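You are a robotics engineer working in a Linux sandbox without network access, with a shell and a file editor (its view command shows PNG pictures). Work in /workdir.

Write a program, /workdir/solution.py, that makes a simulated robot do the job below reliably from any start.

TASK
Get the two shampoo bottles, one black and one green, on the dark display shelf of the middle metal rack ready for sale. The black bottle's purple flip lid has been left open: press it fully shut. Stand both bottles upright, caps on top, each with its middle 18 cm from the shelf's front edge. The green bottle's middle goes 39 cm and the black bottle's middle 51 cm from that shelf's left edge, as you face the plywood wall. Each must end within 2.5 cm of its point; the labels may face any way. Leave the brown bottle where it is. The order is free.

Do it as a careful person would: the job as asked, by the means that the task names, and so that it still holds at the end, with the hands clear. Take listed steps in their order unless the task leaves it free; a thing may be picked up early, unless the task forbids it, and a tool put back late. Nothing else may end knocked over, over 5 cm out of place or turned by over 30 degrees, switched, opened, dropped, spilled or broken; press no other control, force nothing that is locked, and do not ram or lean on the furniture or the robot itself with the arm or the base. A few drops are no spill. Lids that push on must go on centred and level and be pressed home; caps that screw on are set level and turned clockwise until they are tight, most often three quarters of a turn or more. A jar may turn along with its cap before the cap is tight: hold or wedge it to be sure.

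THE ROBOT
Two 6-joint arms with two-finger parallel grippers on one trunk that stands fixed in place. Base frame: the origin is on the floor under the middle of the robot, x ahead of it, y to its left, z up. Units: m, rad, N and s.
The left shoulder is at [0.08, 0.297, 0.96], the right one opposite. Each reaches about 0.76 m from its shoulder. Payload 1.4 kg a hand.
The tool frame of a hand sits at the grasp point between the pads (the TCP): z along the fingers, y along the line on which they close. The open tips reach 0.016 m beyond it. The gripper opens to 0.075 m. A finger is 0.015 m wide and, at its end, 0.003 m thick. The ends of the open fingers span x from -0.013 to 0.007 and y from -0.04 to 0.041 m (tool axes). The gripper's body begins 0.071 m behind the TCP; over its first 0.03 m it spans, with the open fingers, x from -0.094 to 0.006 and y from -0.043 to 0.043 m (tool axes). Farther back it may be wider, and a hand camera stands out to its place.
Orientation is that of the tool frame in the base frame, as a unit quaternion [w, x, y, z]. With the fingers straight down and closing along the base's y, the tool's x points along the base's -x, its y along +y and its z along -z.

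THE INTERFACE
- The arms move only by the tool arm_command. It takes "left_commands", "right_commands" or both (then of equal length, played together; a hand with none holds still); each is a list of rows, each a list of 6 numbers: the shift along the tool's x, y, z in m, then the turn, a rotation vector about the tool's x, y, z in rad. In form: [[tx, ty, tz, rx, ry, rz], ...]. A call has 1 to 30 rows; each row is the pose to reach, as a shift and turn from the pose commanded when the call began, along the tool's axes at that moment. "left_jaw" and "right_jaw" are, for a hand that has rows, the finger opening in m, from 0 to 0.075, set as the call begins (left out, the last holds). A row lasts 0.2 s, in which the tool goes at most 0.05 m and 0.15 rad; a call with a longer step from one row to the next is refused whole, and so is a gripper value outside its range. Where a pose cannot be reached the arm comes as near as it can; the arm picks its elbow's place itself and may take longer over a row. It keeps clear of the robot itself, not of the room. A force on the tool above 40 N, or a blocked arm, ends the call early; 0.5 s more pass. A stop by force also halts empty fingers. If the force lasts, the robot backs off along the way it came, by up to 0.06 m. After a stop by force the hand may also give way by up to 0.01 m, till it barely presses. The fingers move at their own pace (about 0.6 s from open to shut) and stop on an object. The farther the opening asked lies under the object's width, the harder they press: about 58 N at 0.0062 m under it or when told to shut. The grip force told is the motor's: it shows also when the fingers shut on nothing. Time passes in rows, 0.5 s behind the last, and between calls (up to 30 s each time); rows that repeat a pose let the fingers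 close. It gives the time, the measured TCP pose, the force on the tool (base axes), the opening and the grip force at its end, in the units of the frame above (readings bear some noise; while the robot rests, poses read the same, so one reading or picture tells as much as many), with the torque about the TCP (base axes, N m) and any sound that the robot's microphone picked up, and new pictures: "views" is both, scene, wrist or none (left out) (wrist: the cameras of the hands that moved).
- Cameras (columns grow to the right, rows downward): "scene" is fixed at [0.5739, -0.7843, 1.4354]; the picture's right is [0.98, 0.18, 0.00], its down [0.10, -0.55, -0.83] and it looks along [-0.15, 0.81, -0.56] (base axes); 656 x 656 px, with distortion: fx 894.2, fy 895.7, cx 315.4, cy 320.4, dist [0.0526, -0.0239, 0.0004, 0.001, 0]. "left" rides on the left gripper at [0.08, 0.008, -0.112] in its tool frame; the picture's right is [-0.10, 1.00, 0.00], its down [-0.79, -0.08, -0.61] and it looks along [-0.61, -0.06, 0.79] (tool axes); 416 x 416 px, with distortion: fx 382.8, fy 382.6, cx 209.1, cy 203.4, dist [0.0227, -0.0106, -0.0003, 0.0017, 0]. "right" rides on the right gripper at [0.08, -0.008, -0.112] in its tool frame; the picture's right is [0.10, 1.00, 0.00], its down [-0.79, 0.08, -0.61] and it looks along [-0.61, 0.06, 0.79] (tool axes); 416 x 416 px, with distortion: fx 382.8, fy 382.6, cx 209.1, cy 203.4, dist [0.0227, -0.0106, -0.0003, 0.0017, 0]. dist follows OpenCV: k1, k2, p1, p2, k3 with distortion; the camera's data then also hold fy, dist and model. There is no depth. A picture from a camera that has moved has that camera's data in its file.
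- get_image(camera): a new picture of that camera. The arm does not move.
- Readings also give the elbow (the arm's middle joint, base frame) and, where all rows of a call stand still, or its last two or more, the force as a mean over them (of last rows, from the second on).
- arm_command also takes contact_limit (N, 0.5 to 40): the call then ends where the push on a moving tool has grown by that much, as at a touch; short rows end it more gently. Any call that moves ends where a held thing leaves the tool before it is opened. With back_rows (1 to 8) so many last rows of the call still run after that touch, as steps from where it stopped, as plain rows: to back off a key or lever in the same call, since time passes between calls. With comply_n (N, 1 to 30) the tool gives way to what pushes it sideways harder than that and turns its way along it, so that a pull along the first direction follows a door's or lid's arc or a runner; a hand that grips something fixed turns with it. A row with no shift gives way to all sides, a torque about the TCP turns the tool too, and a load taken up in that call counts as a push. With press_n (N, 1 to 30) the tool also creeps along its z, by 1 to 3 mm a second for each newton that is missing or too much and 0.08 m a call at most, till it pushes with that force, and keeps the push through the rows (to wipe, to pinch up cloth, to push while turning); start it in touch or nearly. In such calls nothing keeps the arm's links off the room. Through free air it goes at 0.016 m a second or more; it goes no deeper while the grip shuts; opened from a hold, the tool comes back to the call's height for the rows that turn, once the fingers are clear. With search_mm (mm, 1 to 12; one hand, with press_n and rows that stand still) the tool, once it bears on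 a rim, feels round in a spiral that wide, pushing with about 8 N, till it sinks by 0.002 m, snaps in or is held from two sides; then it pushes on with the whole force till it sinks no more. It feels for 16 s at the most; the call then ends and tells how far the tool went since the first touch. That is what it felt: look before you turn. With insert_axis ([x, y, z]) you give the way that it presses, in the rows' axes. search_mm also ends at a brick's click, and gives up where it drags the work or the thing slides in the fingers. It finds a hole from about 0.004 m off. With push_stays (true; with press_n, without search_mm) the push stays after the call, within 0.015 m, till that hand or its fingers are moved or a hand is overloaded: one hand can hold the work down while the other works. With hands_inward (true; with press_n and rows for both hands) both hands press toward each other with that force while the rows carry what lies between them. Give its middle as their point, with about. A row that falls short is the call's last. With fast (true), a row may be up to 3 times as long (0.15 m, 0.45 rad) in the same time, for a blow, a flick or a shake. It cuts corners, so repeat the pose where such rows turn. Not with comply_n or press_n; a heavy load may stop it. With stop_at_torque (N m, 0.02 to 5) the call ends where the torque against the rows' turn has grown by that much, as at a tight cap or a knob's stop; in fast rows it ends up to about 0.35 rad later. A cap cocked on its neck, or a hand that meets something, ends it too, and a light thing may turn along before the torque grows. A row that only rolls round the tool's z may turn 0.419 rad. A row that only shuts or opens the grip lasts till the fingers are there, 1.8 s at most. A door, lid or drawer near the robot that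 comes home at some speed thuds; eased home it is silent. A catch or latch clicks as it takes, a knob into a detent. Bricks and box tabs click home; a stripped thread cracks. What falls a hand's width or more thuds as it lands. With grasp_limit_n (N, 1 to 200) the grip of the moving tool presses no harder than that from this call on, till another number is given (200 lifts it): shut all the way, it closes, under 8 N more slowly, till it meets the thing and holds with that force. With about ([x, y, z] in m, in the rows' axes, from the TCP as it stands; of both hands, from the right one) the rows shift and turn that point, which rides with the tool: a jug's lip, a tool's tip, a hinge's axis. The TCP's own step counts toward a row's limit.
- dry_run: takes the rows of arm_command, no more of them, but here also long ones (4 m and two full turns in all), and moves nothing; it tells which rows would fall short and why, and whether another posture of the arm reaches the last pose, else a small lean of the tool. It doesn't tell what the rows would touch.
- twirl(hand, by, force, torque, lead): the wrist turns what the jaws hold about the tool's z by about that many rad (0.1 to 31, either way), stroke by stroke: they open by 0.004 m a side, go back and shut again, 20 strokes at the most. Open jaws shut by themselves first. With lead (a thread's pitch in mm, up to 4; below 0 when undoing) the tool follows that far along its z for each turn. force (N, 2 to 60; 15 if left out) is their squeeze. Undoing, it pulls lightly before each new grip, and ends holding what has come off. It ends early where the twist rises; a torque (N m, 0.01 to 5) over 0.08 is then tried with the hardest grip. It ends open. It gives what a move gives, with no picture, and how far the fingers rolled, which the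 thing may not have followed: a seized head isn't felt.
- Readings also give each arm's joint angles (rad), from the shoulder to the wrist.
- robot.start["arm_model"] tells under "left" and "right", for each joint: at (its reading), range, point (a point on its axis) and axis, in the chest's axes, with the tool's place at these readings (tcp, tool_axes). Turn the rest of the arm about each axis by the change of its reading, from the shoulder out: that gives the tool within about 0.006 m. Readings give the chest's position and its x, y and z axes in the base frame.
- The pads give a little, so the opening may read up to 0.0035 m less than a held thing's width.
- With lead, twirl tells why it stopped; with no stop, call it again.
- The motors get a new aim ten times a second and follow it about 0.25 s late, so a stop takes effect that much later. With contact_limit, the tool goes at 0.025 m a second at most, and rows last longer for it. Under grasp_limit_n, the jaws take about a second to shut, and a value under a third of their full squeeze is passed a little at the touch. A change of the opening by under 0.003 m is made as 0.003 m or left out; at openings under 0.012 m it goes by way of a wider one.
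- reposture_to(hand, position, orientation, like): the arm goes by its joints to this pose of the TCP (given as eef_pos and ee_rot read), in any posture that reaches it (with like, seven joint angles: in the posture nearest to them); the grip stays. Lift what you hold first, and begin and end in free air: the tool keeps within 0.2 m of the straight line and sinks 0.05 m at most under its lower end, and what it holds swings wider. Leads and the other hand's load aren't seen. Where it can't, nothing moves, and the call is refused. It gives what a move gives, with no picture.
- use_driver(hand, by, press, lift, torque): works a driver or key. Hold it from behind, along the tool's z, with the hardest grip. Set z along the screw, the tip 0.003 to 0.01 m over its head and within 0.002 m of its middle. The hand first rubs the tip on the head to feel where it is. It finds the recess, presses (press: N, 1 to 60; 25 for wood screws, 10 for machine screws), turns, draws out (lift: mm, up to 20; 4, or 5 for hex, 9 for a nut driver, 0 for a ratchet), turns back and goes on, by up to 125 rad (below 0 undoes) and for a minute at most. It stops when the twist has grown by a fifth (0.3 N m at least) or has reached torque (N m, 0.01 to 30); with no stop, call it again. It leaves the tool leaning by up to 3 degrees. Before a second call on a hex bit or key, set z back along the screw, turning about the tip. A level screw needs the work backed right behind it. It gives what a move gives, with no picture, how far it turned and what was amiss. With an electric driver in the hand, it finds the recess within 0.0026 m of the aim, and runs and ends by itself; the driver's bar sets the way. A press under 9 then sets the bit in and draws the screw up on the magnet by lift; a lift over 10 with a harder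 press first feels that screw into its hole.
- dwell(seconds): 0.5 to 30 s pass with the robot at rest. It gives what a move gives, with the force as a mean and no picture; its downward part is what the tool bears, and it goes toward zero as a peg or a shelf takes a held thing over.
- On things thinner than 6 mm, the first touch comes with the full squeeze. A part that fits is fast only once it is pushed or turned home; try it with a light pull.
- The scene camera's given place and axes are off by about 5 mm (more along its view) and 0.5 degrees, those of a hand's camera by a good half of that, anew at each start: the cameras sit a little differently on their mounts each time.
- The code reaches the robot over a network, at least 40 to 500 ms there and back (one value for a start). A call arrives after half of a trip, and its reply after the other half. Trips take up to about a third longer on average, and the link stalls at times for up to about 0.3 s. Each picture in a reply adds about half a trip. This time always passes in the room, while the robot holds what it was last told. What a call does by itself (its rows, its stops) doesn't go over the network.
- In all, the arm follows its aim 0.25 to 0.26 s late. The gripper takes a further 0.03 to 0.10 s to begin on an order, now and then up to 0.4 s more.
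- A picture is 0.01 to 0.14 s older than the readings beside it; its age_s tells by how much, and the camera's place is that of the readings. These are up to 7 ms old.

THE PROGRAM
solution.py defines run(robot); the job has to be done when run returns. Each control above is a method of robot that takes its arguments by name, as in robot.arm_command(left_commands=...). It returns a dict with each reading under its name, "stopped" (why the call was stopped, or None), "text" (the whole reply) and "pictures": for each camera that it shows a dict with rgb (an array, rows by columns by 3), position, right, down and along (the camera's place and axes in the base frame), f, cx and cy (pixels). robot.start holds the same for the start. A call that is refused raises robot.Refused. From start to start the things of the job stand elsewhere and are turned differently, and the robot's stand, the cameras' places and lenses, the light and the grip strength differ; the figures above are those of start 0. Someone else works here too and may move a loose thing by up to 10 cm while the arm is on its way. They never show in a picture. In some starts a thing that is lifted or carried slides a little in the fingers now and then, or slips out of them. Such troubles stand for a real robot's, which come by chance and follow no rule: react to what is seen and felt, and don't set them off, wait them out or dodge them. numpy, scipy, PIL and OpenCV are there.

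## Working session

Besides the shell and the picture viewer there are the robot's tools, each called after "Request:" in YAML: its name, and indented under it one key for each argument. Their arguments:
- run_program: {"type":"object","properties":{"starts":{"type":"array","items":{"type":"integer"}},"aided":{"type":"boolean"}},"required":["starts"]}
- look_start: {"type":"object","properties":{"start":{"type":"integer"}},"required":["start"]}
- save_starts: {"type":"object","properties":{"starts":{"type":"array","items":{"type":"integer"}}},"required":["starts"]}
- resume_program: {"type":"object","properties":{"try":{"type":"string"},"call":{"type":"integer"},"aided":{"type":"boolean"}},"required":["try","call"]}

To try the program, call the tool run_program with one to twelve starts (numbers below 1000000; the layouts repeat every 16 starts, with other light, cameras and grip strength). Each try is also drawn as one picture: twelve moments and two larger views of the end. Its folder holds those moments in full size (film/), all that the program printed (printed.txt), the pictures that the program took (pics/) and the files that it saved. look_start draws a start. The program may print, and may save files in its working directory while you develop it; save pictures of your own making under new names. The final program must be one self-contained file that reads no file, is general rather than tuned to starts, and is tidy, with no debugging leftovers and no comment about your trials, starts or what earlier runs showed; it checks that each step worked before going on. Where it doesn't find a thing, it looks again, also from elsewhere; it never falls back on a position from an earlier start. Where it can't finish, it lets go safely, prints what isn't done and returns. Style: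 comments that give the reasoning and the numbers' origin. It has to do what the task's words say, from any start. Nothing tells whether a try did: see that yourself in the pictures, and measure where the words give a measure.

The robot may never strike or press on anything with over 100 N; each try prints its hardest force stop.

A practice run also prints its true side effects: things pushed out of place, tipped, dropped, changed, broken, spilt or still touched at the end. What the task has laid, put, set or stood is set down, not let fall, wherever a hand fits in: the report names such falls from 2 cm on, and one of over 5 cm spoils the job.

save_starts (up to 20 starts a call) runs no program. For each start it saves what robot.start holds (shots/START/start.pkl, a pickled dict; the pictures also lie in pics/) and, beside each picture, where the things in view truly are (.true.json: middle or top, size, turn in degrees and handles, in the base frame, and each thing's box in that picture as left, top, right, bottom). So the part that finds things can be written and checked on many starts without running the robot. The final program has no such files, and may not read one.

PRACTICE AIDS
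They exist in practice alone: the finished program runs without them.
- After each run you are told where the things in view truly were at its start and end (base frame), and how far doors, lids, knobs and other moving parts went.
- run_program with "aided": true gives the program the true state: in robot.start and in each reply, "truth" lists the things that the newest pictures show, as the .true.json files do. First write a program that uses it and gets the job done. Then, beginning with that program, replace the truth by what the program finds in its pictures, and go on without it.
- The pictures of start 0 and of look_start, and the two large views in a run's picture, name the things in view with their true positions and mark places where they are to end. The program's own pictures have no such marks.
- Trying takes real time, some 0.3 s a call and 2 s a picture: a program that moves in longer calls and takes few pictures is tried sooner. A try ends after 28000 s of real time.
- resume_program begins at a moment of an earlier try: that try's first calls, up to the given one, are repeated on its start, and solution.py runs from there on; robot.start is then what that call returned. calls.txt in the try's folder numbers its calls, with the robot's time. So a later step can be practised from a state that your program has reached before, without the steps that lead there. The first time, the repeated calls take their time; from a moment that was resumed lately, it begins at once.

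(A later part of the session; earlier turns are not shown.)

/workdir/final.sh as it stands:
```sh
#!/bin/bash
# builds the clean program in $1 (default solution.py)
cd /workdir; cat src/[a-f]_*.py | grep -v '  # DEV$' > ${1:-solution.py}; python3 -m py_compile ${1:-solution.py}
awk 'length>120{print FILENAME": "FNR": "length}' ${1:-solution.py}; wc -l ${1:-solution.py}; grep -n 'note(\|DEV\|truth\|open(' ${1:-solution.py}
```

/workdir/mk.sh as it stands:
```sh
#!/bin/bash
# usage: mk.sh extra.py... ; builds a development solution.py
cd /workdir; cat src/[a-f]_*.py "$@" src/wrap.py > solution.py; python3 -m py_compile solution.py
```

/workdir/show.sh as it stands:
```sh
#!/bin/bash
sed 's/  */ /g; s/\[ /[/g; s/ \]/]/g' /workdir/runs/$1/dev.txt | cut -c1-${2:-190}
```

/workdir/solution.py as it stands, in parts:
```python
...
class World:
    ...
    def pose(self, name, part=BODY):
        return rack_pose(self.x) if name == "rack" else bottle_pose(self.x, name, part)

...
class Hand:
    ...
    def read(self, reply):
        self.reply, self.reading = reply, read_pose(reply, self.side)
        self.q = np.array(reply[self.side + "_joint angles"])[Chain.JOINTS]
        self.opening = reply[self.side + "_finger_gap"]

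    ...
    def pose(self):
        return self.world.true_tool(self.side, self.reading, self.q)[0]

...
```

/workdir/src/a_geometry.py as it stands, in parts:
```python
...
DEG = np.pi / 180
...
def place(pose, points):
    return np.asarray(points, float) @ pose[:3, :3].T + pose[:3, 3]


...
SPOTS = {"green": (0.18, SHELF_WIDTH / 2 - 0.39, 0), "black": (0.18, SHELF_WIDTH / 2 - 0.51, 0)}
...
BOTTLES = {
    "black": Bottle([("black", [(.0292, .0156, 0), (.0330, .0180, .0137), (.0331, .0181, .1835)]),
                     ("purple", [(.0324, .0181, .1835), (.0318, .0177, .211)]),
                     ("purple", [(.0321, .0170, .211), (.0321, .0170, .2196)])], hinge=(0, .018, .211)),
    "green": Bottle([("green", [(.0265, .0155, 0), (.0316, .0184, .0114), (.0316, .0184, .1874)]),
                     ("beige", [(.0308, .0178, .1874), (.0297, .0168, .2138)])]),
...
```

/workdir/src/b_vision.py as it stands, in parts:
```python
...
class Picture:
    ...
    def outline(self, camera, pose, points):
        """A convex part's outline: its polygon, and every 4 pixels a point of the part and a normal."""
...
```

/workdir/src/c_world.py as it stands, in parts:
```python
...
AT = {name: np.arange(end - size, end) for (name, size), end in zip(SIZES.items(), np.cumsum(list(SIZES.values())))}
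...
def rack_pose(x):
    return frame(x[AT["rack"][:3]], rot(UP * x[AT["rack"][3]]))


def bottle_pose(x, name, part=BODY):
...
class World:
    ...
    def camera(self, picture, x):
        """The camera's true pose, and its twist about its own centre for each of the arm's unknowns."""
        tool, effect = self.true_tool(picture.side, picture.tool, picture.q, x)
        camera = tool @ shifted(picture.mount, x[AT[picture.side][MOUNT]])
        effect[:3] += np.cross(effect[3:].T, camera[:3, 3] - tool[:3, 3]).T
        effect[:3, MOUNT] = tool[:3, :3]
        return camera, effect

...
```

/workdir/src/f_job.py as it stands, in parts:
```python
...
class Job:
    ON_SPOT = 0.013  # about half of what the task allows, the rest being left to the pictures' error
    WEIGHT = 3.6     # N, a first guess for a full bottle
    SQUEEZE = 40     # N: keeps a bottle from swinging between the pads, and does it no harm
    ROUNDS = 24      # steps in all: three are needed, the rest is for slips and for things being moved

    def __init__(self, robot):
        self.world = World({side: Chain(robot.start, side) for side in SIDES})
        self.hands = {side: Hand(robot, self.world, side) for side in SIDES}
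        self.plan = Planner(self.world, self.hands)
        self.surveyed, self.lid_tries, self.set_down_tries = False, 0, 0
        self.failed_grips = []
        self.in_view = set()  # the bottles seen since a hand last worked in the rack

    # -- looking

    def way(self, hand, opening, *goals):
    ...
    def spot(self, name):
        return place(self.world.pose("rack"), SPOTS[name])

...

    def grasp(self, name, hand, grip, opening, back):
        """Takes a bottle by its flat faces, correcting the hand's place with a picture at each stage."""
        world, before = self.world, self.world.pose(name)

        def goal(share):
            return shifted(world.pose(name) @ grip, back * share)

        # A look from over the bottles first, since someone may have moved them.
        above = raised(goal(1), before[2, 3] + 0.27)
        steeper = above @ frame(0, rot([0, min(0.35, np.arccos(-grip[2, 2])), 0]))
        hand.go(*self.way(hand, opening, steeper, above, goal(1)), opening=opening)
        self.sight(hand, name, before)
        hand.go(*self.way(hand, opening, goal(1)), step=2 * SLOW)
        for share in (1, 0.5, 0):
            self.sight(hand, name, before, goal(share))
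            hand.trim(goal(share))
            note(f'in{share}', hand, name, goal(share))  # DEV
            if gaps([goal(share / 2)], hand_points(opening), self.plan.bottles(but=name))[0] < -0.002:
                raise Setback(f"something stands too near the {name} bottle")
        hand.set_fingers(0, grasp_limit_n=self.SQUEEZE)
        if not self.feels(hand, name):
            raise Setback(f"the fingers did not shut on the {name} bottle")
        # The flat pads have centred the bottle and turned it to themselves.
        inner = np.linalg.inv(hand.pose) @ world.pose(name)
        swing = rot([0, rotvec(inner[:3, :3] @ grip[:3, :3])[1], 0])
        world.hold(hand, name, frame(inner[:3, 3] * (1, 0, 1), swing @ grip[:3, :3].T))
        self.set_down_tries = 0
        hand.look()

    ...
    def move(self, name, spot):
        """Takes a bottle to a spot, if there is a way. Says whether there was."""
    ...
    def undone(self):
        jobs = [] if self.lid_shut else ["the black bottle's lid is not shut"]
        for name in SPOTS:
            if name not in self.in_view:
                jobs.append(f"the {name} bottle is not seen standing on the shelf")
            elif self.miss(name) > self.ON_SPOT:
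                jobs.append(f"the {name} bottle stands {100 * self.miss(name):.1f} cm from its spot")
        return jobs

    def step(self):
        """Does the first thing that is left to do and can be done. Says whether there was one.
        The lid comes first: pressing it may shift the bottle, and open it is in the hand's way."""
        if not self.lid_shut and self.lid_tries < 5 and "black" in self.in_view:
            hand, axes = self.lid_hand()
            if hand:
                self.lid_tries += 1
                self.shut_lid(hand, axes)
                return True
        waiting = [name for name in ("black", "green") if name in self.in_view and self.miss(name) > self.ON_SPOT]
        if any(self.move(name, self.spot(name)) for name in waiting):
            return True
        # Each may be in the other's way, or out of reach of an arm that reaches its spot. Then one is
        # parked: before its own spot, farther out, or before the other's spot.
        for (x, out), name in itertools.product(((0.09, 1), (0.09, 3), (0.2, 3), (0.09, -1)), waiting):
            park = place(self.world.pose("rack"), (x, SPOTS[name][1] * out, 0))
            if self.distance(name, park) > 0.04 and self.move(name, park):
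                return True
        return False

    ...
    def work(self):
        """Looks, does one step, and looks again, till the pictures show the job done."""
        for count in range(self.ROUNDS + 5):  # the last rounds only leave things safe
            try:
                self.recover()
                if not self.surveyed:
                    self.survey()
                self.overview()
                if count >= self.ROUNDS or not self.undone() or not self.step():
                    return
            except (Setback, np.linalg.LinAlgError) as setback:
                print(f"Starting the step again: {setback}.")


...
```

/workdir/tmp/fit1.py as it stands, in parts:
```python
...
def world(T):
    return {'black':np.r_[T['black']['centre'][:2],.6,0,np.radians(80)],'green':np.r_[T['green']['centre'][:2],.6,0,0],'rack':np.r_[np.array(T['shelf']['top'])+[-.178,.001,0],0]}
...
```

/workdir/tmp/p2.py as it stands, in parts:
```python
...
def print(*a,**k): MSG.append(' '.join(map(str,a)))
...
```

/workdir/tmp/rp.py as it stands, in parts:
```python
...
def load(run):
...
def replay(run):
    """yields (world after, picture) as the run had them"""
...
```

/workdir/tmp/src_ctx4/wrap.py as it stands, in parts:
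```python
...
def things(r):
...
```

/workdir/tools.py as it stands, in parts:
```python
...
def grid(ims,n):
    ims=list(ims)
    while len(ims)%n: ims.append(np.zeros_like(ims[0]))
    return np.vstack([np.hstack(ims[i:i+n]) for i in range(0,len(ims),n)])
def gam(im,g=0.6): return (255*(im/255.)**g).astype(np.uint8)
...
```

```bash
cd /workdir; cp tmp/final_v1.py solution.py; ./show.sh 020_start100 135 | grep -v '^#[0-9]* see' | grep -v ' in1 \| in0.5 ' | sed 's/np.float64//; s/array//' | head -150
```

```text
#14 lid view T[492 -93 705] tilt0 lid80.0
#17 prefold d[-2.5 0.1 0.][-0.4 0.5 0.1] T[492 -93 705] tilt0 lid80.0
#18 fold1 d[-0.4 1.2 -1.3][-0.1 -0. 0.] T[492 -93 705] tilt0 lid54.3
#19 fold2 d[-0.7 -0.2 -0.5][-0. -0. 0.3] T[492 -93 705] tilt0 lid17.2
 #23 t=55.2 STOP=None heard=click
#23 press12 d[-2.4 0.7 1.4][-0.2 0.5 -0.] T[492 -93 705] tilt0 lid-0.0
PLAN black ('right', (168.0), 50, 0.075, ([-68.9, -1.2, 57.9]))
#34 in0 d[0.6 -1.4 -1.1][-0.4 0.2 -0.2] T[492 -93 705] tilt0 lid-0.0
#38 leg0 tcp[3.1 0. 168.2] z10.3 d[-2.3 -1. -3.8][-0.5 0.8 0.1] W3.6 gap36.4 T[489 -97 716] tilt2 lid0.0
#39 leg1 tcp[3.1 0. 168.7] z11.5 d[-2.8 -2. -2.][-0.5 0.7 -0.3] W3.6 gap36.4 T[505 -90 718] tilt2 lid0.0
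#40 leg2 tcp[3.1 0. 168.2] z14.4 d[-3.1 -1.8 -0.1][-0.4 0.6 -0.] W3.8 gap36.4 T[522 -84 721] tilt2 lid0.0
#41 leg3 tcp[3.1 0. 168.2] z13.5 d[-2.4 -1.8 -0.5][-0.4 0.7 0.] W3.8 gap36.4 T[539 -78 720] tilt2 lid0.0
#42 leg4 tcp[3.1 0. 168.2] z14.1 d[-1.3 -1.6 0.2][-0.4 0.3 -0.2] W3.8 gap36.4 T[557 -72 721] tilt2 lid0.0
#43 leg5 tcp[3.1 0. 168.2] z14.4 d[-1.9 -1.7 0.5][-0.6 0.5 0.] W3.8 gap36.4 T[573 -67 721] tilt2 lid0.0
#43 down z14.4 [-0.6 0.5] W3.8 gap36.4 T[573 -67 721] tilt2 lid0.0
#45 down z-0.5 [-0.3 0.3] T[570 -70 706] tilt2 lid0.0
PLAN black ('right', (168.0), 50, 0.075, ([-68.9, -1. , 57.9]))
#56 in0 d[-0.7 -1.7 -2.][-0.3 0.6 -0.1] T[570 -73 705] tilt0 lid-0.0
#60 leg0 tcp[0.7 0. 166.3] z8.3 d[-3.7 -1.1 -5.7][-0.3 1.1 -0.] W3.6 gap36.5 T[565 -78 714] tilt2 lid0.0
#61 leg1 tcp[0.7 0. 166.3] z13.0 d[-3.3 -1.4 -1.][-0.4 0.6 -0.1] W3.6 gap36.5 T[574 -68 719] tilt2 lid0.0
#61 down z13.0 [-0.4 0.6] W3.7 gap36.5 T[574 -68 719] tilt2 lid0.0
#63 down z-0.3 [-0.5 0.5] T[571 -70 706] tilt2 lid0.0
PLAN black ('right', (168.0), 50, 0.075, ([-68.9, -1.1, 57.9]))
#74 in0 d[-0.6 -0.8 0.7][-0.1 0.4 -0.1] T[570 -73 705] tilt0 lid-0.0
#78 leg0 tcp[-0.4 0. 168.1] z8.5 d[-3.6 -1.7 -6.1][-0.5 1. -0.1] W3.6 gap36.5 T[565 -78 714] tilt2 lid0.0
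#79 leg1 tcp[-0.4 0. 170.6] z9.3 d[-2.7 -1.8 -2.2][-0.6 0.9 -0.2] W3.6 gap36.4 T[575 -68 715] tilt2 lid0.0
#79 down z9.3 [-0.6 0.9] W3.8 gap36.4 T[575 -68 715] tilt2 lid0.0
#81 down z0.4 [-0.6 0.5] T[571 -70 706] tilt2 lid0.0
PLAN black ('right', (168.0), 50, 0.075, ([-68.9, -1.2, 57.9]))
#92 in0 d[-2. -1.2 -1.1][-0.2 0.4 -0.1] T[571 -74 705] tilt0 lid-0.0
#96 leg0 tcp[-1.1 0. 166.7] z8.1 d[-3.2 -1.1 -5.9][-0.5 0.9 0.] W3.6 gap36.5 T[567 -78 714] tilt2 lid0.0
#97 leg1 tcp[-1.1 0. 166.7] z13.2 d[-3.8 -1.1 -0.8][-0.2 0.8 -0.2] W3.6 gap36.5 T[575 -66 719] tilt2 lid0.0
#97 down z13.2 [-0.2 0.8] W3.7 gap36.5 T[575 -66 719] tilt2 lid0.0
#99 down z0.2 [-0.5 0.5] T[570 -68 706] tilt2 lid0.0
PLAN black ('right', (168.0), 50, 0.075, ([-68.9, -1.6, 57.9]))
#110 in0 d[-0.7 -0.6 -0.7][-0.1 0.3 -0.2] T[569 -71 705] tilt0 lid-0.0
#114 leg0 tcp[-0.9 0. 167.6] z5.9 d[-4.2 -1.3 -7.7][-0.6 1.5 -0.] W3.6 gap36.5 T[563 -75 712] tilt2 lid0.0
#115 leg1 tcp[-0.9 0. 167.1] z13.0 d[-2.6 -2.2 -1.5][-0.4 0.9 0.2] W3.6 gap36.5 T[576 -67 719] tilt2 lid0.0
#115 down z13.0 [-0.4 0.9] W3.7 gap36.5 T[576 -67 719] tilt2 lid0.0
#117 down z0.2 [-0.2 0.2] T[573 -69 706] tilt1 lid0.0
PLAN black ('right', (168.0), 50, 0.075, ([-68.9, -2.6, 57.9]))
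#128 in0 d[-0.4 -0.8 -1.7][-0.4 0.3 -0.3] T[573 -71 705] tilt0 lid-0.0
#132 leg0 tcp[0.5 0. 166.6] z7.3 d[-4.3 -2. -6.7][-0.7 1.2 -0.] W3.6 gap36.5 T[567 -77 713] tilt2 lid0.0
#133 leg1 tcp[0.5 0. 167.1] z13.8 d[-3.4 -2.6 0.2][-0.4 0.7 -0.1] W3.6 gap36.5 T[576 -68 720] tilt2 lid0.0
#133 down z13.8 [-0.4 0.7] W3.6 gap36.5 T[576 -68 720] tilt2 lid0.0
#135 down z0.2 [-0.5 0.5] T[572 -70 706] tilt2 lid0.0
PLAN black ('right', (168.0), 50, 0.075, ([-68.9, -3.3, 57.9]))
#147 in0 d[-0.6 0.2 1.6][-0.1 -0.1 0.1] T[571 -73 705] tilt0 lid-0.0
#151 leg0 tcp[-0.4 0. 203.2] z-1.3 d[9.1 2. 18.][0.6 -2.1 -0.7] W3.6 gap36.5 T[565 -77 706] tilt4 lid0.0
#152 slid tcp[5.9 0.7 194.9] z9.3 [-0.2 6.3] W3.6 gap36.5 T[565 -76 706] tilt4 lid0.0
Starting the step again: the black bottle has slipped in the fingers.
#152 down z9.3 [-0.2 6.3] W3.6 gap36.5 T[565 -76 706] tilt4 lid0.0
#155 down z-0.3 [-0. -1.8] T[558 -76 707] tilt6 lid-0.0
PLAN black ('right', (168.0), 50, 0.075, ([-68.9, -3.1, 57.9]))
#166 in0 d[-1.2 -0.8 0.3][-0.6 0.4 -0.3] T[565 -83 705] tilt0 lid-0.0
#170 leg0 tcp[-0.6 0. 168.7] z8.0 d[-3.9 -1.6 -6.1][-0.5 1.2 0.] W3.6 gap36.5 T[560 -87 714] tilt2 lid-0.0
#171 leg1 tcp[-0.6 0. 199.2] z-0.7 d[9.2 1.6 15.7][0.6 -1.9 -0.7] W3.6 gap36.5 T[572 -78 706] tilt4 lid-0.0
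#172 slid tcp[-0.6 0. 199.2] z-0.7 [0.6 -1.9] W3.6 gap36.5 T[572 -78 706] tilt4 lid-0.0
Starting the step again: the black bottle has slipped in the fingers.
#172 down z-0.7 [0.6 -1.9] W3.6 gap36.5 T[572 -78 706] tilt4 lid-0.0
#175 down z-0.8 [-0.3 0.4] T[573 -77 707] tilt5 lid-0.0
PLAN black ('right', (168.0), 50, 0.075, ([-68.9, -2.5, 57.9]))
#186 in0 d[-0.7 -0.5 0.][-0.2 0.3 0.] T[568 -86 705] tilt0 lid0.0
#190 leg0 tcp[1.5 0. 169.] z8.8 d[-2.5 -1.1 -5.8][-0.6 0.7 -0.1] W3.6 gap36.4 T[564 -91 714] tilt2 lid0.0
#191 leg1 tcp[1.5 0. 169.5] z13.4 d[-2.5 -0.6 -0.2][-0.3 0.7 0.] W3.6 gap36.4 T[571 -77 719] tilt2 lid0.0
#192 leg2 tcp[1.5 0. 169.5] z14.9 d[-2.2 -1.3 0.9][-0.4 0.6 0.2] W3.6 gap36.4 T[577 -66 720] tilt2 lid0.0
#192 down z14.9 [-0.4 0.6] W3.5 gap36.4 T[577 -66 720] tilt2 lid0.0
#194 down z1.2 [-0.4 0.4] T[574 -67 706] tilt2 lid0.0
PLAN green ('left', (168.0), 50, 0.075, ([-68.9, -2. , 57.9]))
#206 in0 d[0.6 0.7 -1.][0.1 0.2 -0.1] T[462 82 703] tilt0
#210 leg0 tcp[1.4 0. 166.7] z11.3 d[-1.4 -0.3 -2.7][0.3 0.3 -0.1] W3.6 gap35.3 T[460 82 714] tilt1
#211 leg1 tcp[1.4 0. 192.7] z1.1 d[8.3 -4.7 13.1][-0.9 -1.8 0.1] W3.6 gap35.5 T[478 71 704] tilt3
#212 slid tcp[4.7 -0.1 196.] z-2.0 [-1.1 1.6] W3.6 gap35.5 T[478 71 704] tilt3
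Starting the step again: the green bottle has slipped in the fingers.
#212 down z-2.0 [-1.1 1.6] W3.6 gap35.5 T[478 71 704] tilt3
#215 down z-2.3 [-0.1 -0.6] T[476 70 703] tilt2
PLAN black ('right', (168.0), 50, 0.075, ([-68.8, -3.9, 57.9]))
#226 in0 d[0.2 -1.3 -0.6][-0.1 0.4 -0.1] T[573 -71 705] tilt0 lid-0.0
#230 leg0 tcp[-0.1 0. 168.5] z8.1 d[-2.8 -1.5 -5.5][-0.6 0.9 -0.1] W3.6 gap36.5 T[570 -76 714] tilt2 lid0.0
#231 leg1 tcp[-0.1 0. 168.5] z14.2 d[-3.5 -2.3 0.1][-0.6 0.5 -0.] W3.6 gap36.5 T[577 -66 720] tilt2 lid0.0
#231 down z14.2 [-0.6 0.5] W3.6 gap36.5 T[577 -66 720] tilt2 lid0.0
#233 down z-0.2 [-0.4 0.4] T[573 -68 706] tilt2 lid0.0
PLAN black ('right', (168.0), 50, 0.075, ([-68.9, -3.4, 57.9]))
#244 in0 d[-1.3 -2.1 -0.8][-0.5 0.3 -0.2] T[573 -72 705] tilt0 lid-0.0
#248 leg0 tcp[0. 0. 166.9] z9.3 d[-3.4 -0.8 -5.3][-0.5 1.1 -0.] W3.6 gap36.5 T[568 -77 715] tilt2 lid0.0
#249 leg1 tcp[0. 0. 167.4] z12.2 d[-3.2 -0.8 -1.3][-0.5 0.7 -0.1] W3.6 gap36.5 T[577 -65 718] tilt2 lid0.0
#249 down z12.2 [-0.5 0.7] W3.7 gap36.5 T[577 -65 718] tilt2 lid0.0
#251 down z0.3 [-0.3 0.4] T[574 -66 706] tilt2 lid0.0
PLAN green ('left', (168.0), 50, 0.075, ([-68.9, -2.2, 57.9]))
#264 in0 d[-0.8 -0.8 -1.3][0.2 0.1 0.1] T[476 67 703] tilt0
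#268 leg0 tcp[1.6 0. 168.1] z11.4 d[-0.6 -0.4 -2.6][0.3 0.3 -0.1] W3.6 gap35.3 T[475 66 714] tilt1
#269 leg1 tcp[1.6 0. 168.1] z14.6 d[0. -0.1 0.6][-0.2 0.1 0.1] W3.6 gap35.3 T[494 65 717] tilt1
#270 leg2 tcp[1.6 0. 168.1] z14.8 d[-0.7 -0. 0.8][0. 0.3 -0.2] W3.5 gap35.3 T[511 64 717] tilt1
#271 leg3 tcp[1.6 0. 168.1] z13.7 d[-1.9 -0.9 -0.3][-0.1 0.3 -0.1] W3.5 gap35.3 T[527 62 715] tilt1
#272 leg4 tcp[1.6 0. 168.1] z15.5 d[-1.1 -0.4 1.5][-0.3 -0.1 0.2] W3.5 gap35.3 T[546 61 717] tilt1
#273 leg5 tcp[1.6 0. 167.6] z14.3 d[-1.7 0.3 -0.2][-0.4 0.1 0.] W3.4 gap35.3 T[564 60 716] tilt1
#274 leg6 tcp[1.6 0. 168.1] z14.0 d[-0.6 -1.5 0.5][-0.2 0.1 0.2] W3.4 gap35.3 T[581 57 715] tilt1
#274 down z14.0 [-0.2 0.1] W3.4 gap35.3 T[581 57 715] tilt1
#276 down z1.7 [-0.1 -0.2] T[583 56 703] tilt1
Done.
calls 281 pictures 175 real 1069
```

```bash
cd /workdir; cat > tmp/t5.py <<'EOF'
import sys; sys.path.insert(0,'/workdir/tmp')
from rp import *
E=[]
for d in sorted(glob.glob('/workdir/runs/01[5-8]_*')+glob.glob('/workdir/runs/02[0-9]_*')):
    try: L=pickle.load(open(d+'/log.pkl','rb'))
    except FileNotFoundError: continue
    T={}
    for l in L:
        if l[0]=='see': x=l[2][1]
        else: T.update(things(l[2]))
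    if 'shelf' not in T: continue
    o=np.array(T['shelf']['top'])+[-.178,.001,0]; row=[]
    for n in ('black','green'):
        true=(np.array(T[n]['centre'])-o-SPOTS[n])[:2]*1000
        est=(bottle_pose(x,n)[:3,3]-place(rack_pose(x),SPOTS[n]))[:2]*1000
        row+=[*true,*(est-true)]
    if np.abs(row).max()<40: E.append(row)
    else: print('skipped',d)
E=np.array(E); print(len(E),'cols: black true xy, est-true xy, green true xy, est-true xy')
print('mean',E.mean(0)); print('std ',E.std(0)); print('max ',np.abs(E).max(0))
print('largest estimate errors',np.sort(np.r_[np.hypot(*E[:,2:4].T),np.hypot(*E[:,6:8].T)])[-6:])
EOF
python3 tmp/t5.py
```

```text
skipped /workdir/runs/015_start39
30 cols: black true xy, est-true xy, green true xy, est-true xy
mean [ 0.9 -0.4 -0.4 -3.1  2.2 -1.7  0.1 -2.6]
std  [5.6 4.5 1.4 2.6 3.8 3.2 1.4 2.5]
max  [13.   9.   2.7  7.   8.   8.   3.2  6.4]
largest estimate errors [6.  6.3 6.4 6.5 7.2 7.3]
```

```bash
cd /workdir; cat > tmp/t6.py <<'EOF'
import sys; sys.path.insert(0,'/workdir/tmp')
from rp import *
rows=[]
for d in sorted(glob.glob('/workdir/runs/01[5-8]_*')+glob.glob('/workdir/runs/02[0-9]_*')):
    try: L=pickle.load(open(d+'/log.pkl','rb'))
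    except FileNotFoundError: continue
    T={}; n=0; held=None; pend=None
    for l in L:
        if l[0]=='see':
            pre=pickle.loads(l[2][0]); held=pre[4]; slid=pre[6] if len(pre)>6 else None; x=l[2][1]; continue
        n+=l[0]!='start'; kw=l[1]
        if held and kw.get(held[0]+'_jaw',0)>0.04:
            pend=(d[14:],n,held[1],slid,np.linalg.inv(held[2])[2,3],dict(T[held[1]]),x[AT[held[1]][3:5]]/DEG); held=None
        t=things(l[2]); T.update(t)
        if pend and pend[2] in t and not t[pend[2]].get('tilt') and n>pend[1]:
            dv=np.array(pend[5]['centre'])-t[pend[2]]['centre']
            rows.append((pend[0],pend[1],pend[2],pend[3],round(pend[4]*1000),pend[5].get('tilt'),np.degrees(dv[:2]/.105),pend[6])); pend=None
print(len(rows),'releases')
for r in rows:
    if r[3] or (r[5] or 0)>2: print(*r)
a=np.array([r[6] for r in rows if not r[3]]); print('no slide: pitch/roll mean',a.mean(0),'std',a.std(0),'max',np.abs(a).max(0))
EOF
python3 tmp/t6.py; ./show.sh 020_start100 170 | grep '^#1\(7[0-7]\|5[0-6]\) see'
```

```text
90 releases
015_start10 41 black None 160 3 [3.8 0. ] [ 0.6 -2.2]
015_start10 72 black None 162 9 [-9.3  0. ] [ 0.5 -2.1]
015_start10 93 black None 165 3 [-2.7  0.5] [ 0.1 -0.5]
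015_start32 45 black None 175 3 [3.8 2.7] [0.1 0.5]
015_start32 130 green None 168 3 [2.2 1.6] [-0.3 -0.2]
015_start33 93 green None 195 4 [-1.6  2.7] [-0.3 -0. ]
015_start34 108 green None 168 3 [3.8 2.7] [-0.7 -0.1]
015_start34 135 green None 167 4 [4.9 1.6] [-0.8 -0.2]
015_start35 91 green None 167 3 [2.7 0.5] [0.1 0.1]
016_start44 86 green None 187 3 [1.1 3.3] [-0.3 -0.5]
016_start47 61 black None 186 3 [-2.2  1.6] [-0.1 -0.2]
017_start10 45 black True 194 4 [2.7 2.7] [-0.1 -0.3]
017_start10 76 black True 166 1 [0.  1.1] [ 0.1 -0.4]
017_start33 53 black True 175 2 [0.  2.2] [-0.1  0.5]
018_start58 76 green True 174 3 [-1.6  2.2] [0.3 0.1]
020_start100 157 black True 204 6 [-4.4  3.3] [-0.  -1.8]
020_start100 177 black True 199 5 [2.7 4.9] [-0.3  0.4]
020_start100 217 green True 194 2 [0.  1.6] [-0.1 -0.6]
no slide: pitch/roll mean [0.2 1.2] std [1.6 0.7] max [9.3 3.3]
#150 see l gre[61 83]y2e[-0.8 1.] bro[202 147]y4e[-0.8 1.8] lid-1/-0.0 | bro:37/42 gre:67/69 r0:24/24 J [0, 0, 0]
#151 see r lid-1/0.0 | J [0, 0, 0]
#152 see l bla[163 -71]y2e[-1.5 5.2] gre[61 83]y2e[-0.7 0.9] bro[202 147]y4e[-0.7 1.8] lid-1/0.0 | bro:35/44 gre:84/87 bla:31/33 r0:26/26 J [0, 3, 1]
#154 see r lid-1/-0.0 | J [0, 0, 0]
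#155 see l gre[61 83]y1e[-0.8 0.8] bro[202 147]y4e[-0.7 1.7] lid-1/-0.0 | bro:30/36 gre:86/89 r0:28/36 J [0, 0, 0]
#170 see r lid-1/-0.0 | r0:16/16 J [0, 0, 0]
#171 see r lid-1/-0.0 | J [0, 0, 0]
#172 see l gre[61 83]y1e[-1. 0.7] bro[202 147]y4e[-0.8 1.7] lid-1/-0.0 | bro:37/42 gre:88/89 r0:25/37 J [0, 1, 0]
#174 see r lid-1/-0.0 | J [0, 0, 0]
#175 see l gre[61 83]y1e[-1. 0.6] bro[202 147]y4e[-0.8 1.7] lid-1/-0.0 | bro:35/43 gre:85/88 r0:28/38 J [0, 0, 0]
```

```bash
cd /workdir; python3 - <<'EOF'
def edit(path, pairs):
    s = open(path).read()
    for a, b in pairs:
        assert s.count(a) == 1, (path, s.count(a), a)
        s = s.replace(a, b)
    open(path, 'w').write(s)
edit('src/f_job.py', [
('''    ON_SPOT = 0.013  # about half of what the task allows, the rest being left to the pictures' error
''', '''    ON_SPOT = 0.015  # of the 25 mm that the task allows, 10 are left to the pictures' error
'''),
('''        self.in_view = set()  # the bottles seen since a hand last worked in the rack
''', '''        self.in_view = set()  # the bottles seen since a hand last worked in the rack
        self.carried_to = {}  # where a bottle was to be set down, till that has been compared with where it stands
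        self.drift = {name: np.zeros(3) for name in SPOTS}
'''),
('''    def grasp(self, name, hand, grip, opening, back):
''', '''    def aim(self, name):
        """Where to carry a bottle. It drifts as the arm sinks and as it rocks onto its foot, partly
        by chance and partly alike each time. So setting it down again allows for most of the last drift."""
        if name in self.carried_to:
            drift = (self.world.pose(name)[:3, 3] - self.carried_to.pop(name)) * (1, 1, 0)
            if np.linalg.norm(drift) < 2 * self.ON_SPOT:  # more would be someone else's doing
                self.drift[name] = drift
        return self.spot(name) - 0.7 * self.drift[name]

    def grasp(self, name, hand, grip, opening, back):
'''),
('''        if any(self.move(name, self.spot(name)) for name in waiting):
            return True
''', '''        for name in waiting:
            aim = self.aim(name)
            if self.move(name, aim):
                self.carried_to[name] = aim
                return True
'''),
])
EOF
./mk.sh; sed -i 's/^        for count in range(self.ROUNDS + 5)/        for count in range(self.ROUNDS + 5)/; s/self.miss(name) > self.ON_SPOT/self.miss(name) > 0.009/' solution.py; grep -c '> 0.009' solution.py
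```

```text
2
```

Request:
run_program:
  starts: [100]
  aided: true

```text
start 100: the program ran to its end; ended at 320 s after 136 calls; force stops 0; side effects: none; picture: runs/021_start100/film.png
truly, at the start (base frame, m): flip lid middle [0.492, -0.074, 0.83], turned to 80.0 degrees (shut 0.0, open 165.0); shampoo bottle middle [0.492, -0.093, 0.705], turned 0.0 degrees; middle rack display shelf top [0.578, -0.001, 0.6], turned -90.0 degrees; shampoo bottle middle [0.462, 0.082, 0.703], turned 0.0 degrees; flip lid middle [0.462, 0.082, 0.81], turned to -0.0 degrees (shut 0.0, open 165.0)
truly, at the end (base frame, m): flip lid middle [0.578, -0.063, 0.815], turned to -0.0 degrees (shut 0.0, open 165.0); shampoo bottle middle [0.578, -0.062, 0.705], turned 11.0 degrees; middle rack display shelf top [0.578, -0.001, 0.6], turned -90.0 degrees; shampoo bottle middle [0.579, 0.058, 0.703], turned 0.0 degrees
truly, parts that move: flip lid turns from 0 (shut) to 165 (open) degrees: 80 at the start, -0 to 80 on the way, -0 at the end; flip lid turns from 0 (shut) to 165 (open) degrees: -0 at the start, -0 to -0 on the way, -0 at the end; flip lid turns from 0 (shut) to 165 (open) degrees: 0 at the start, 0 to 0 on the way, 0 at the end; flip lid turns from 0 (shut) to 165 (open) degrees: -0 at the start, -0 to -0 on the way, -0 at the end; flip lid turns from 0 (shut) to 165 (open) degrees: 0 at the start, 0 to 0 on the way, 0 at the end; flip lid turns from 0 (shut) to 165 (open) degrees: 0 at the start, 0 to 0 on the way, 0 at the end; flip lid turns from 0 (shut) to 165 (open) degrees: 0 at the start, 0 to 0 on the way, 0 at the end; flip lid turns from 0 (shut) to 165 (open) degrees: 0 at the start, 0 to 0 on the way, 0 at the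 end
Starting the step again: the black bottle has slipped in the fingers.
Done.
calls 136 pictures 85 real 359
```

```bash
cd /workdir; ./final.sh; cp solution.py tmp/final_v2.py; md5sum solution.py; ./show.sh 021_start100 135 | grep -v '^#[0-9]* see' | grep -v ' in1 \| in0.5 ' | sed 's/np.float64//; s/array//' | sed -n '7,50p'
```

```text
1408 solution.py
9da1f62a380dcbd5256b00deefbc1c12  solution.py
PLAN black ('right', (168.0), 50, 0.075, ([-68.9, -1.1, 57.9]))
#33 in0 d[1.8 -0.2 -1.4][-0.1 0. -0.3] T[492 -93 705] tilt0 lid-0.0
#37 leg0 tcp[3.6 0. 167.8] z10.8 d[-1.6 -0.3 -3.3][-0.4 0.7 -0.] W3.6 gap36.4 T[490 -96 717] tilt2 lid0.0
#38 leg1 tcp[3.6 0. 172.3] z6.8 d[-2.6 -1.5 -2.8][-0.5 0.8 -0.2] W3.6 gap36.4 T[505 -90 713] tilt2 lid0.0
#39 slid tcp[3.9 0.1 171.7] z7.5 [-0.6 1.5] W3.6 gap36.4 T[505 -90 713] tilt2 lid0.0
#41 leg2 tcp[3.9 0.1 172.7] z9.7 d[-2.2 -1.4 -2.7][-0.3 0.7 0.1] W3.6 gap36.4 T[524 -83 716] tilt2 lid0.0
#42 leg3 tcp[3.9 0.1 172.7] z13.0 d[-1.6 -1.9 -0.3][-0.5 0.3 -0.] W3.8 gap36.4 T[542 -78 720] tilt2 lid0.0
#43 leg4 tcp[3.9 0.1 172.7] z14.2 d[-0.4 -1. 0.9][-0.2 0.2 -0.2] W3.9 gap36.4 T[560 -71 721] tilt2 lid0.0
#44 leg5 tcp[3.9 0.1 173.2] z13.9 d[-0.5 -1.8 1.1][-0.3 0.3 -0.4] W3.8 gap36.4 T[576 -66 721] tilt2 lid0.0
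#44 down z13.9 [-0.3 0.3] W3.7 gap36.4 T[576 -66 721] tilt2 lid0.0
#47 down z-0.8 [-0.4 0.5] T[573 -68 706] tilt2 lid0.0
PLAN black ('right', (168.0), 50, 0.075, ([-68.9, -1. , 57.9]))
#58 in0 d[0.3 -1.4 -1.9][-0. 0.2 -0.2] T[575 -71 705] tilt0 lid-0.0
#62 leg0 tcp[0.6 0. 165.4] z9.8 d[-1.9 -0.5 -4.8][-0.3 0.9 0.1] W3.6 gap36.5 T[572 -75 715] tilt2 lid0.0
#63 leg1 tcp[0.6 0. 165.4] z12.7 d[-1.9 -2.1 -1.3][-0.7 0.7 0.] W3.6 gap36.5 T[578 -64 718] tilt3 lid0.0
#63 down z12.7 [-0.7 0.7] W3.7 gap36.5 T[578 -64 718] tilt3 lid0.0
#65 down z0.3 [-0.3 0.] T[576 -65 706] tilt2 lid0.0
PLAN green ('left', (168.0), 50, 0.075, ([-68.9, -1.2, 57.9]))
#77 in0 d[-1.6 -0.9 -1.3][0.3 -0.2 -0.] T[462 82 703] tilt0
#81 leg0 tcp[0.7 0. 167.2] z11.0 d[-0.3 -0.8 -3.][-0. -0. 0.2] W3.6 gap35.3 T[462 81 714] tilt1
#82 leg1 tcp[0.7 0. 166.7] z15.1 d[-0.1 -0.8 0.6][0.1 -0.1 -0.1] W3.6 gap35.3 T[482 77 718] tilt1
#83 leg2 tcp[0.7 0. 166.7] z14.9 d[0.2 -0.7 1.][-0.2 -0. 0.1] W3.5 gap35.3 T[502 73 718] tilt1
#84 leg3 tcp[0.7 0. 167.2] z14.5 d[-0.9 0.3 1.1][-0.2 0. 0.2] W3.5 gap35.3 T[521 70 717] tilt1
#85 leg4 tcp[0.7 0. 166.7] z14.1 d[-0.7 -0.3 -0.3][-0.2 0.2 0.1] W3.4 gap35.3 T[540 66 716] tilt1
#86 leg5 tcp[0.7 0. 167.2] z14.1 d[-1.2 0.5 0.6][-0.2 0.4 0.1] W3.4 gap35.3 T[560 63 716] tilt1
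#87 leg6 tcp[0.7 0. 167.2] z14.7 d[0. 0.6 0.8][-0.1 0.1 -0.1] W3.4 gap35.3 T[580 59 717] tilt1
#87 down z14.7 [-0.1 0.1] W3.3 gap35.3 T[580 59 717] tilt1
#89 down z0.9 [0.1 0.2] T[580 59 703] tilt1
PLAN black ('right', (168.0), 50, 0.075, ([-68.9, -3. , 57.9]))
#104 in0 d[0.4 -0.5 -0.7][0.1 0.2 -0.2] T[576 -68 705] tilt0 lid-0.0
#108 leg0 tcp[0.2 0. 167.3] z8.0 d[-2.6 -1.3 -6.][-0.7 0.9 -0.] W3.6 gap36.5 T[573 -74 714] tilt3 lid0.0
#109 leg1 tcp[0.2 0. 193.3] z0.0 d[7. 2.4 12.][0.6 -1.7 -0.6] W3.6 gap36.5 T[581 -59 706] tilt3 lid-0.0
#110 slid tcp[4.4 0.5 192.9] z2.2 [-0. 5.9] W3.6 gap36.5 T[581 -59 706] tilt3 lid-0.0
Starting the step again: the black bottle has slipped in the fingers.
#110 down z2.2 [-0. 5.9] W3.6 gap36.5 T[581 -59 706] tilt3 lid-0.0
#113 down z-0.8 [-0.3 -0.5] T[571 -58 708] tilt7 lid-0.0
PLAN black ('right', (168.0), 50, 0.075, ([-68.3, -9.3, 57.9]))
#124 in0 d[-0.7 -0.9 -0.7][-0.3 0.2 -0.2] T[582 -71 705] tilt0 lid-0.0
#128 leg0 tcp[-0.6 0. 167.9] z6.6 d[-3.6 -1.4 -6.9][-0.6 1.3 0.] W3.6 gap36.5 T[577 -77 713] tilt2 lid0.0
#129 leg1 tcp[-0.6 0. 167.4] z13.6 d[-1.5 -2.7 -0.9][-0.3 1. -0.1] W3.6 gap36.5 T[580 -58 720] tilt2 lid0.0
#129 down z13.7 [-0.3 1.] W3.7 gap36.5 T[580 -58 720] tilt2 lid0.0
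#131 down z0.3 [-0.4 0.3] T[578 -59 706] tilt1 lid0.0
Done.
calls 136 pictures 85 real 359
```

```bash
cd /workdir; cat tmp/v3.py; cat > tmp/t7.py <<'EOF'
import sys; sys.path.insert(0,'/workdir/tmp')
from rp import *
run,a,b,name=sys.argv[1],int(sys.argv[2]),int(sys.argv[3]),sys.argv[4]
S,pics,T=replay(run)
for p in pics:
    if a<=p.n<=b:
        t=p.T; c=np.array(t[name]['centre']); l=np.array(t[name+'lid']['centre']); ax=(l-c)/np.linalg.norm(l-c)
        o=np.array(t['shelf']['top'])+[-.178,.001,0]
        P=np.linalg.inv(p.W.pose('rack'))@p.W.pose(name); foot=c-ax*.105-o
        print(p.n,p.side[0],'true axis',np.degrees(ax[:2]),'foot',foot*1000,'top',(l-o)*1000,'turn',t[name].get('turn'),'| est axis',np.degrees(P[:2,2]),'foot',P[:3,3]*1000,'top',place(P,[0,0,.215])*1000,name in p.saved[3])
EOF
python3 tmp/t7.py 021_start100 104 118 black; python3 tmp/t7.py 020_start100 147 160 black; python3 tmp/t7.py 020_start100 166 180 black
```

```text
import sys; sys.path.insert(0,'/workdir/tmp')
from rp import *
S,pics,T=replay(sys.argv[1]); ns=[int(a) for a in sys.argv[3:]]; sc=float(sys.argv[2])
ims=[diag(p.W,p,f'{p.side} {p.n}',sc) for p in pics if p.n in ns]
cv2.imwrite('tmp/w.png',tools.grid(ims,int(3.2/sc)))
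104 r true axis [0. 0.] foot [176. -68.   0.] top [176. -68. 215.] turn None | est axis [ 0. -0.] foot [176.4 -68.3   0. ] top [176.4 -68.3 215. ] True
106 r true axis [-0.5  1.6] foot [178.  -72.9   1. ] top [176. -67. 216.] turn None | est axis [ 0.  -0.3] foot [176.2 -67.5  -0.2] top [176.3 -68.5 214.8] False
107 l true axis [-0.5  1.6] foot [178.  -72.9   1. ] top [176. -67. 216.] turn None | est axis [ 0.  -0.3] foot [176.2 -67.6  -0.2] top [176.4 -68.6 214.8] False
108 r true axis [1.  2.6] foot [171.1 -78.8   9.1] top [175. -69. 224.] turn None | est axis [1.  0.7] foot [170.7 -70.8   8. ] top [174.3 -68.3 223. ] False
109 r true axis [0.5 3.6] foot [180.  -65.7   1.2] top [182. -52. 216.] turn None | est axis [-1.7 -0.6] foot [195.7 -49.    0. ] top [189.4 -51.  214.9] False
110 l true axis [0.5 3.6] foot [180.  -65.7   1.2] top [182. -52. 216.] turn None | est axis [ 5.9 -0.1] foot [165.2 -52.2   2.2] top [187.3 -52.6 216. ] True
112 r true axis [-5.2  3.7] foot [180.6 -64.7   3.7] top [161. -51. 217.] turn None | est axis [-0.4  0.2] foot [167.  -53.3  -1.5] top [165.5 -52.5 213.5] False
113 l true axis [-5.2  3.7] foot [180.6 -64.7   3.7] top [161. -51. 217.] turn None | est axis [-0.4  0.3] foot [167.7 -53.8  -0.8] top [166.  -52.7 214.1] True
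117 r true axis [0. 0.] foot [182. -71.   0.] top [182. -71. 215.] turn None | est axis [ 0. -0.] foot [182.2 -72.5  -0. ] top [182.2 -72.5 215. ] True
118 l true axis [0. 0.] foot [182. -71.   0.] top [182. -71. 215.] turn None | est axis [ 0. -0.] foot [183.  -71.8  -0. ] top [183.  -71.8 215. ] True
149 r true axis [0.  0.5] foot [172. -75.   1.] top [172. -73. 215.] turn None | est axis [-0.  -0.4] foot [171.6 -70.    0.1] top [171.6 -71.6 215.1] False
150 l true axis [0.  0.5] foot [172. -75.   1.] top [172. -73. 215.] turn None | est axis [-0.  -0.4] foot [171.6 -70.1  -0. ] top [171.6 -71.6 215. ] False
151 r true axis [0.5 3.6] foot [164.  -83.7   1.2] top [166. -70. 216.] turn None | est axis [-2.1 -0.6] foot [188.2 -66.3  -1.3] top [180.3 -68.4 213.6] False
152 l true axis [0.5 3.1] foot [164.  -81.7   1.2] top [166. -70. 216.] turn None | est axis [6.3 0.1] foot [152.  -70.9   9.3] top [175.5 -70.7 223. ] True
154 r true axis [-4.7  3.1] foot [166.5 -81.7   2.5] top [149. -70. 217.] turn None | est axis [-1.8  0.1] foot [164.1 -72.3  -0.3] top [157.4 -72.  214.6] False
155 l true axis [-4.7  3.1] foot [166.5 -81.7   2.5] top [149. -70. 217.] turn None | est axis [-1.8  0.1] foot [164.1 -72.3  -0.3] top [157.4 -72.1 214.6] False
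159 r true axis [ 0.  -0.5] foot [165. -82.   0.] top [165. -84. 215.] turn None | est axis [ 0. -0.] foot [165.8 -83.4  -0. ] top [165.8 -83.4 215. ] True
160 l true axis [ 0.  -0.5] foot [165. -82.   0.] top [165. -84. 215.] turn None | est axis [ 0. -0.] foot [165.6 -83.5  -0. ] top [165.6 -83.5 215. ] True
166 r true axis [ 0.  -0.5] foot [165. -82.   0.] top [165. -84. 215.] turn None | est axis [ 0. -0.] foot [165.2 -83.5  -0. ] top [165.2 -83.5 215. ] True
168 r true axis [0.  0.5] foot [165. -85.   1.] top [165. -83. 215.] turn None | est axis [ 0.  -0.1] foot [165.2 -82.4  -0. ] top [165.2 -82.9 215. ] False
169 l true axis [0.  0.5] foot [165. -85.   1.] top [165. -83. 215.] turn None | est axis [ 0.  -0.1] foot [165.2 -82.5  -0. ] top [165.2 -82.9 215. ] False
170 r true axis [1.  1.6] foot [158.1 -89.9   9.1] top [162. -84. 224.] turn None | est axis [1.2 0.5] foot [157.6 -85.4   8. ] top [162.2 -83.6 222.9] False
171 r true axis [0.5 3.6] foot [171.  -84.7   1.2] top [173. -71. 216.] turn None | est axis [-1.9 -0.5] foot [188.4 -68.1  -0.7] top [181.2 -70.1 214.2] False
172 l true axis [0.5 3.6] foot [171.  -84.7   1.2] top [173. -71. 216.] turn None | est axis [-1.9 -0.5] foot [188.4 -68.2  -0.7] top [181.2 -70.1 214.2] False
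174 r true axis [2.6 4.7] foot [168.2 -85.6   2.5] top [178. -68. 217.] turn None | est axis [0.4 0.3] foot [185.5 -69.5  -0.8] top [187.  -68.4 214.2] False
175 l true axis [2.6 4.7] foot [168.2 -85.6   2.5] top [178. -68. 217.] turn None | est axis [0.4 0.3] foot [185.5 -69.5  -0.7] top [187.  -68.5 214.2] False
179 r true axis [ 0.  -0.5] foot [168. -85.   0.] top [168. -87. 215.] turn None | est axis [-0. -0.] foot [169.7 -85.6  -0. ] top [169.7 -85.6 215. ] True
180 l true axis [ 0.  -0.5] foot [168. -85.   0.] top [168. -87. 215.] turn None | est axis [-0. -0.] foot [168. -87.  -0.] top [168. -87. 215.] True
```

```bash
cd /workdir; cat > tmp/v7.py <<'EOF'
import sys; sys.path.insert(0,'/workdir/tmp')
from rp import *
S,pics,T=replay(sys.argv[1]); ns=[int(a) for a in sys.argv[2:]]; ims=[]
for p in pics:
    if p.n in ns:
        name=p.W0.held[1]; im=tools.gam(p.data['rgb'][:,:,::-1]).copy(); cam=p.W.camera(p,p.W.x)[0]
        for part,P in enumerate(BOTTLES[name].parts):
            cv2.polylines(im,[(p.outline(cam,p.W.pose(name,part),P)[0]*16).astype(np.int32)],True,(0,255,255),1,cv2.LINE_AA,4)
        cv2.putText(im,f'{p.side} {p.n}',(5,330),0,.5,(0,255,255),1); ims.append(im[:335])
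cv2.imwrite('tmp/w.png',tools.grid(ims,3))
EOF
python3 tmp/v7.py 021_start100 106 108 109 110 112 84
```

```text
(no output)
```

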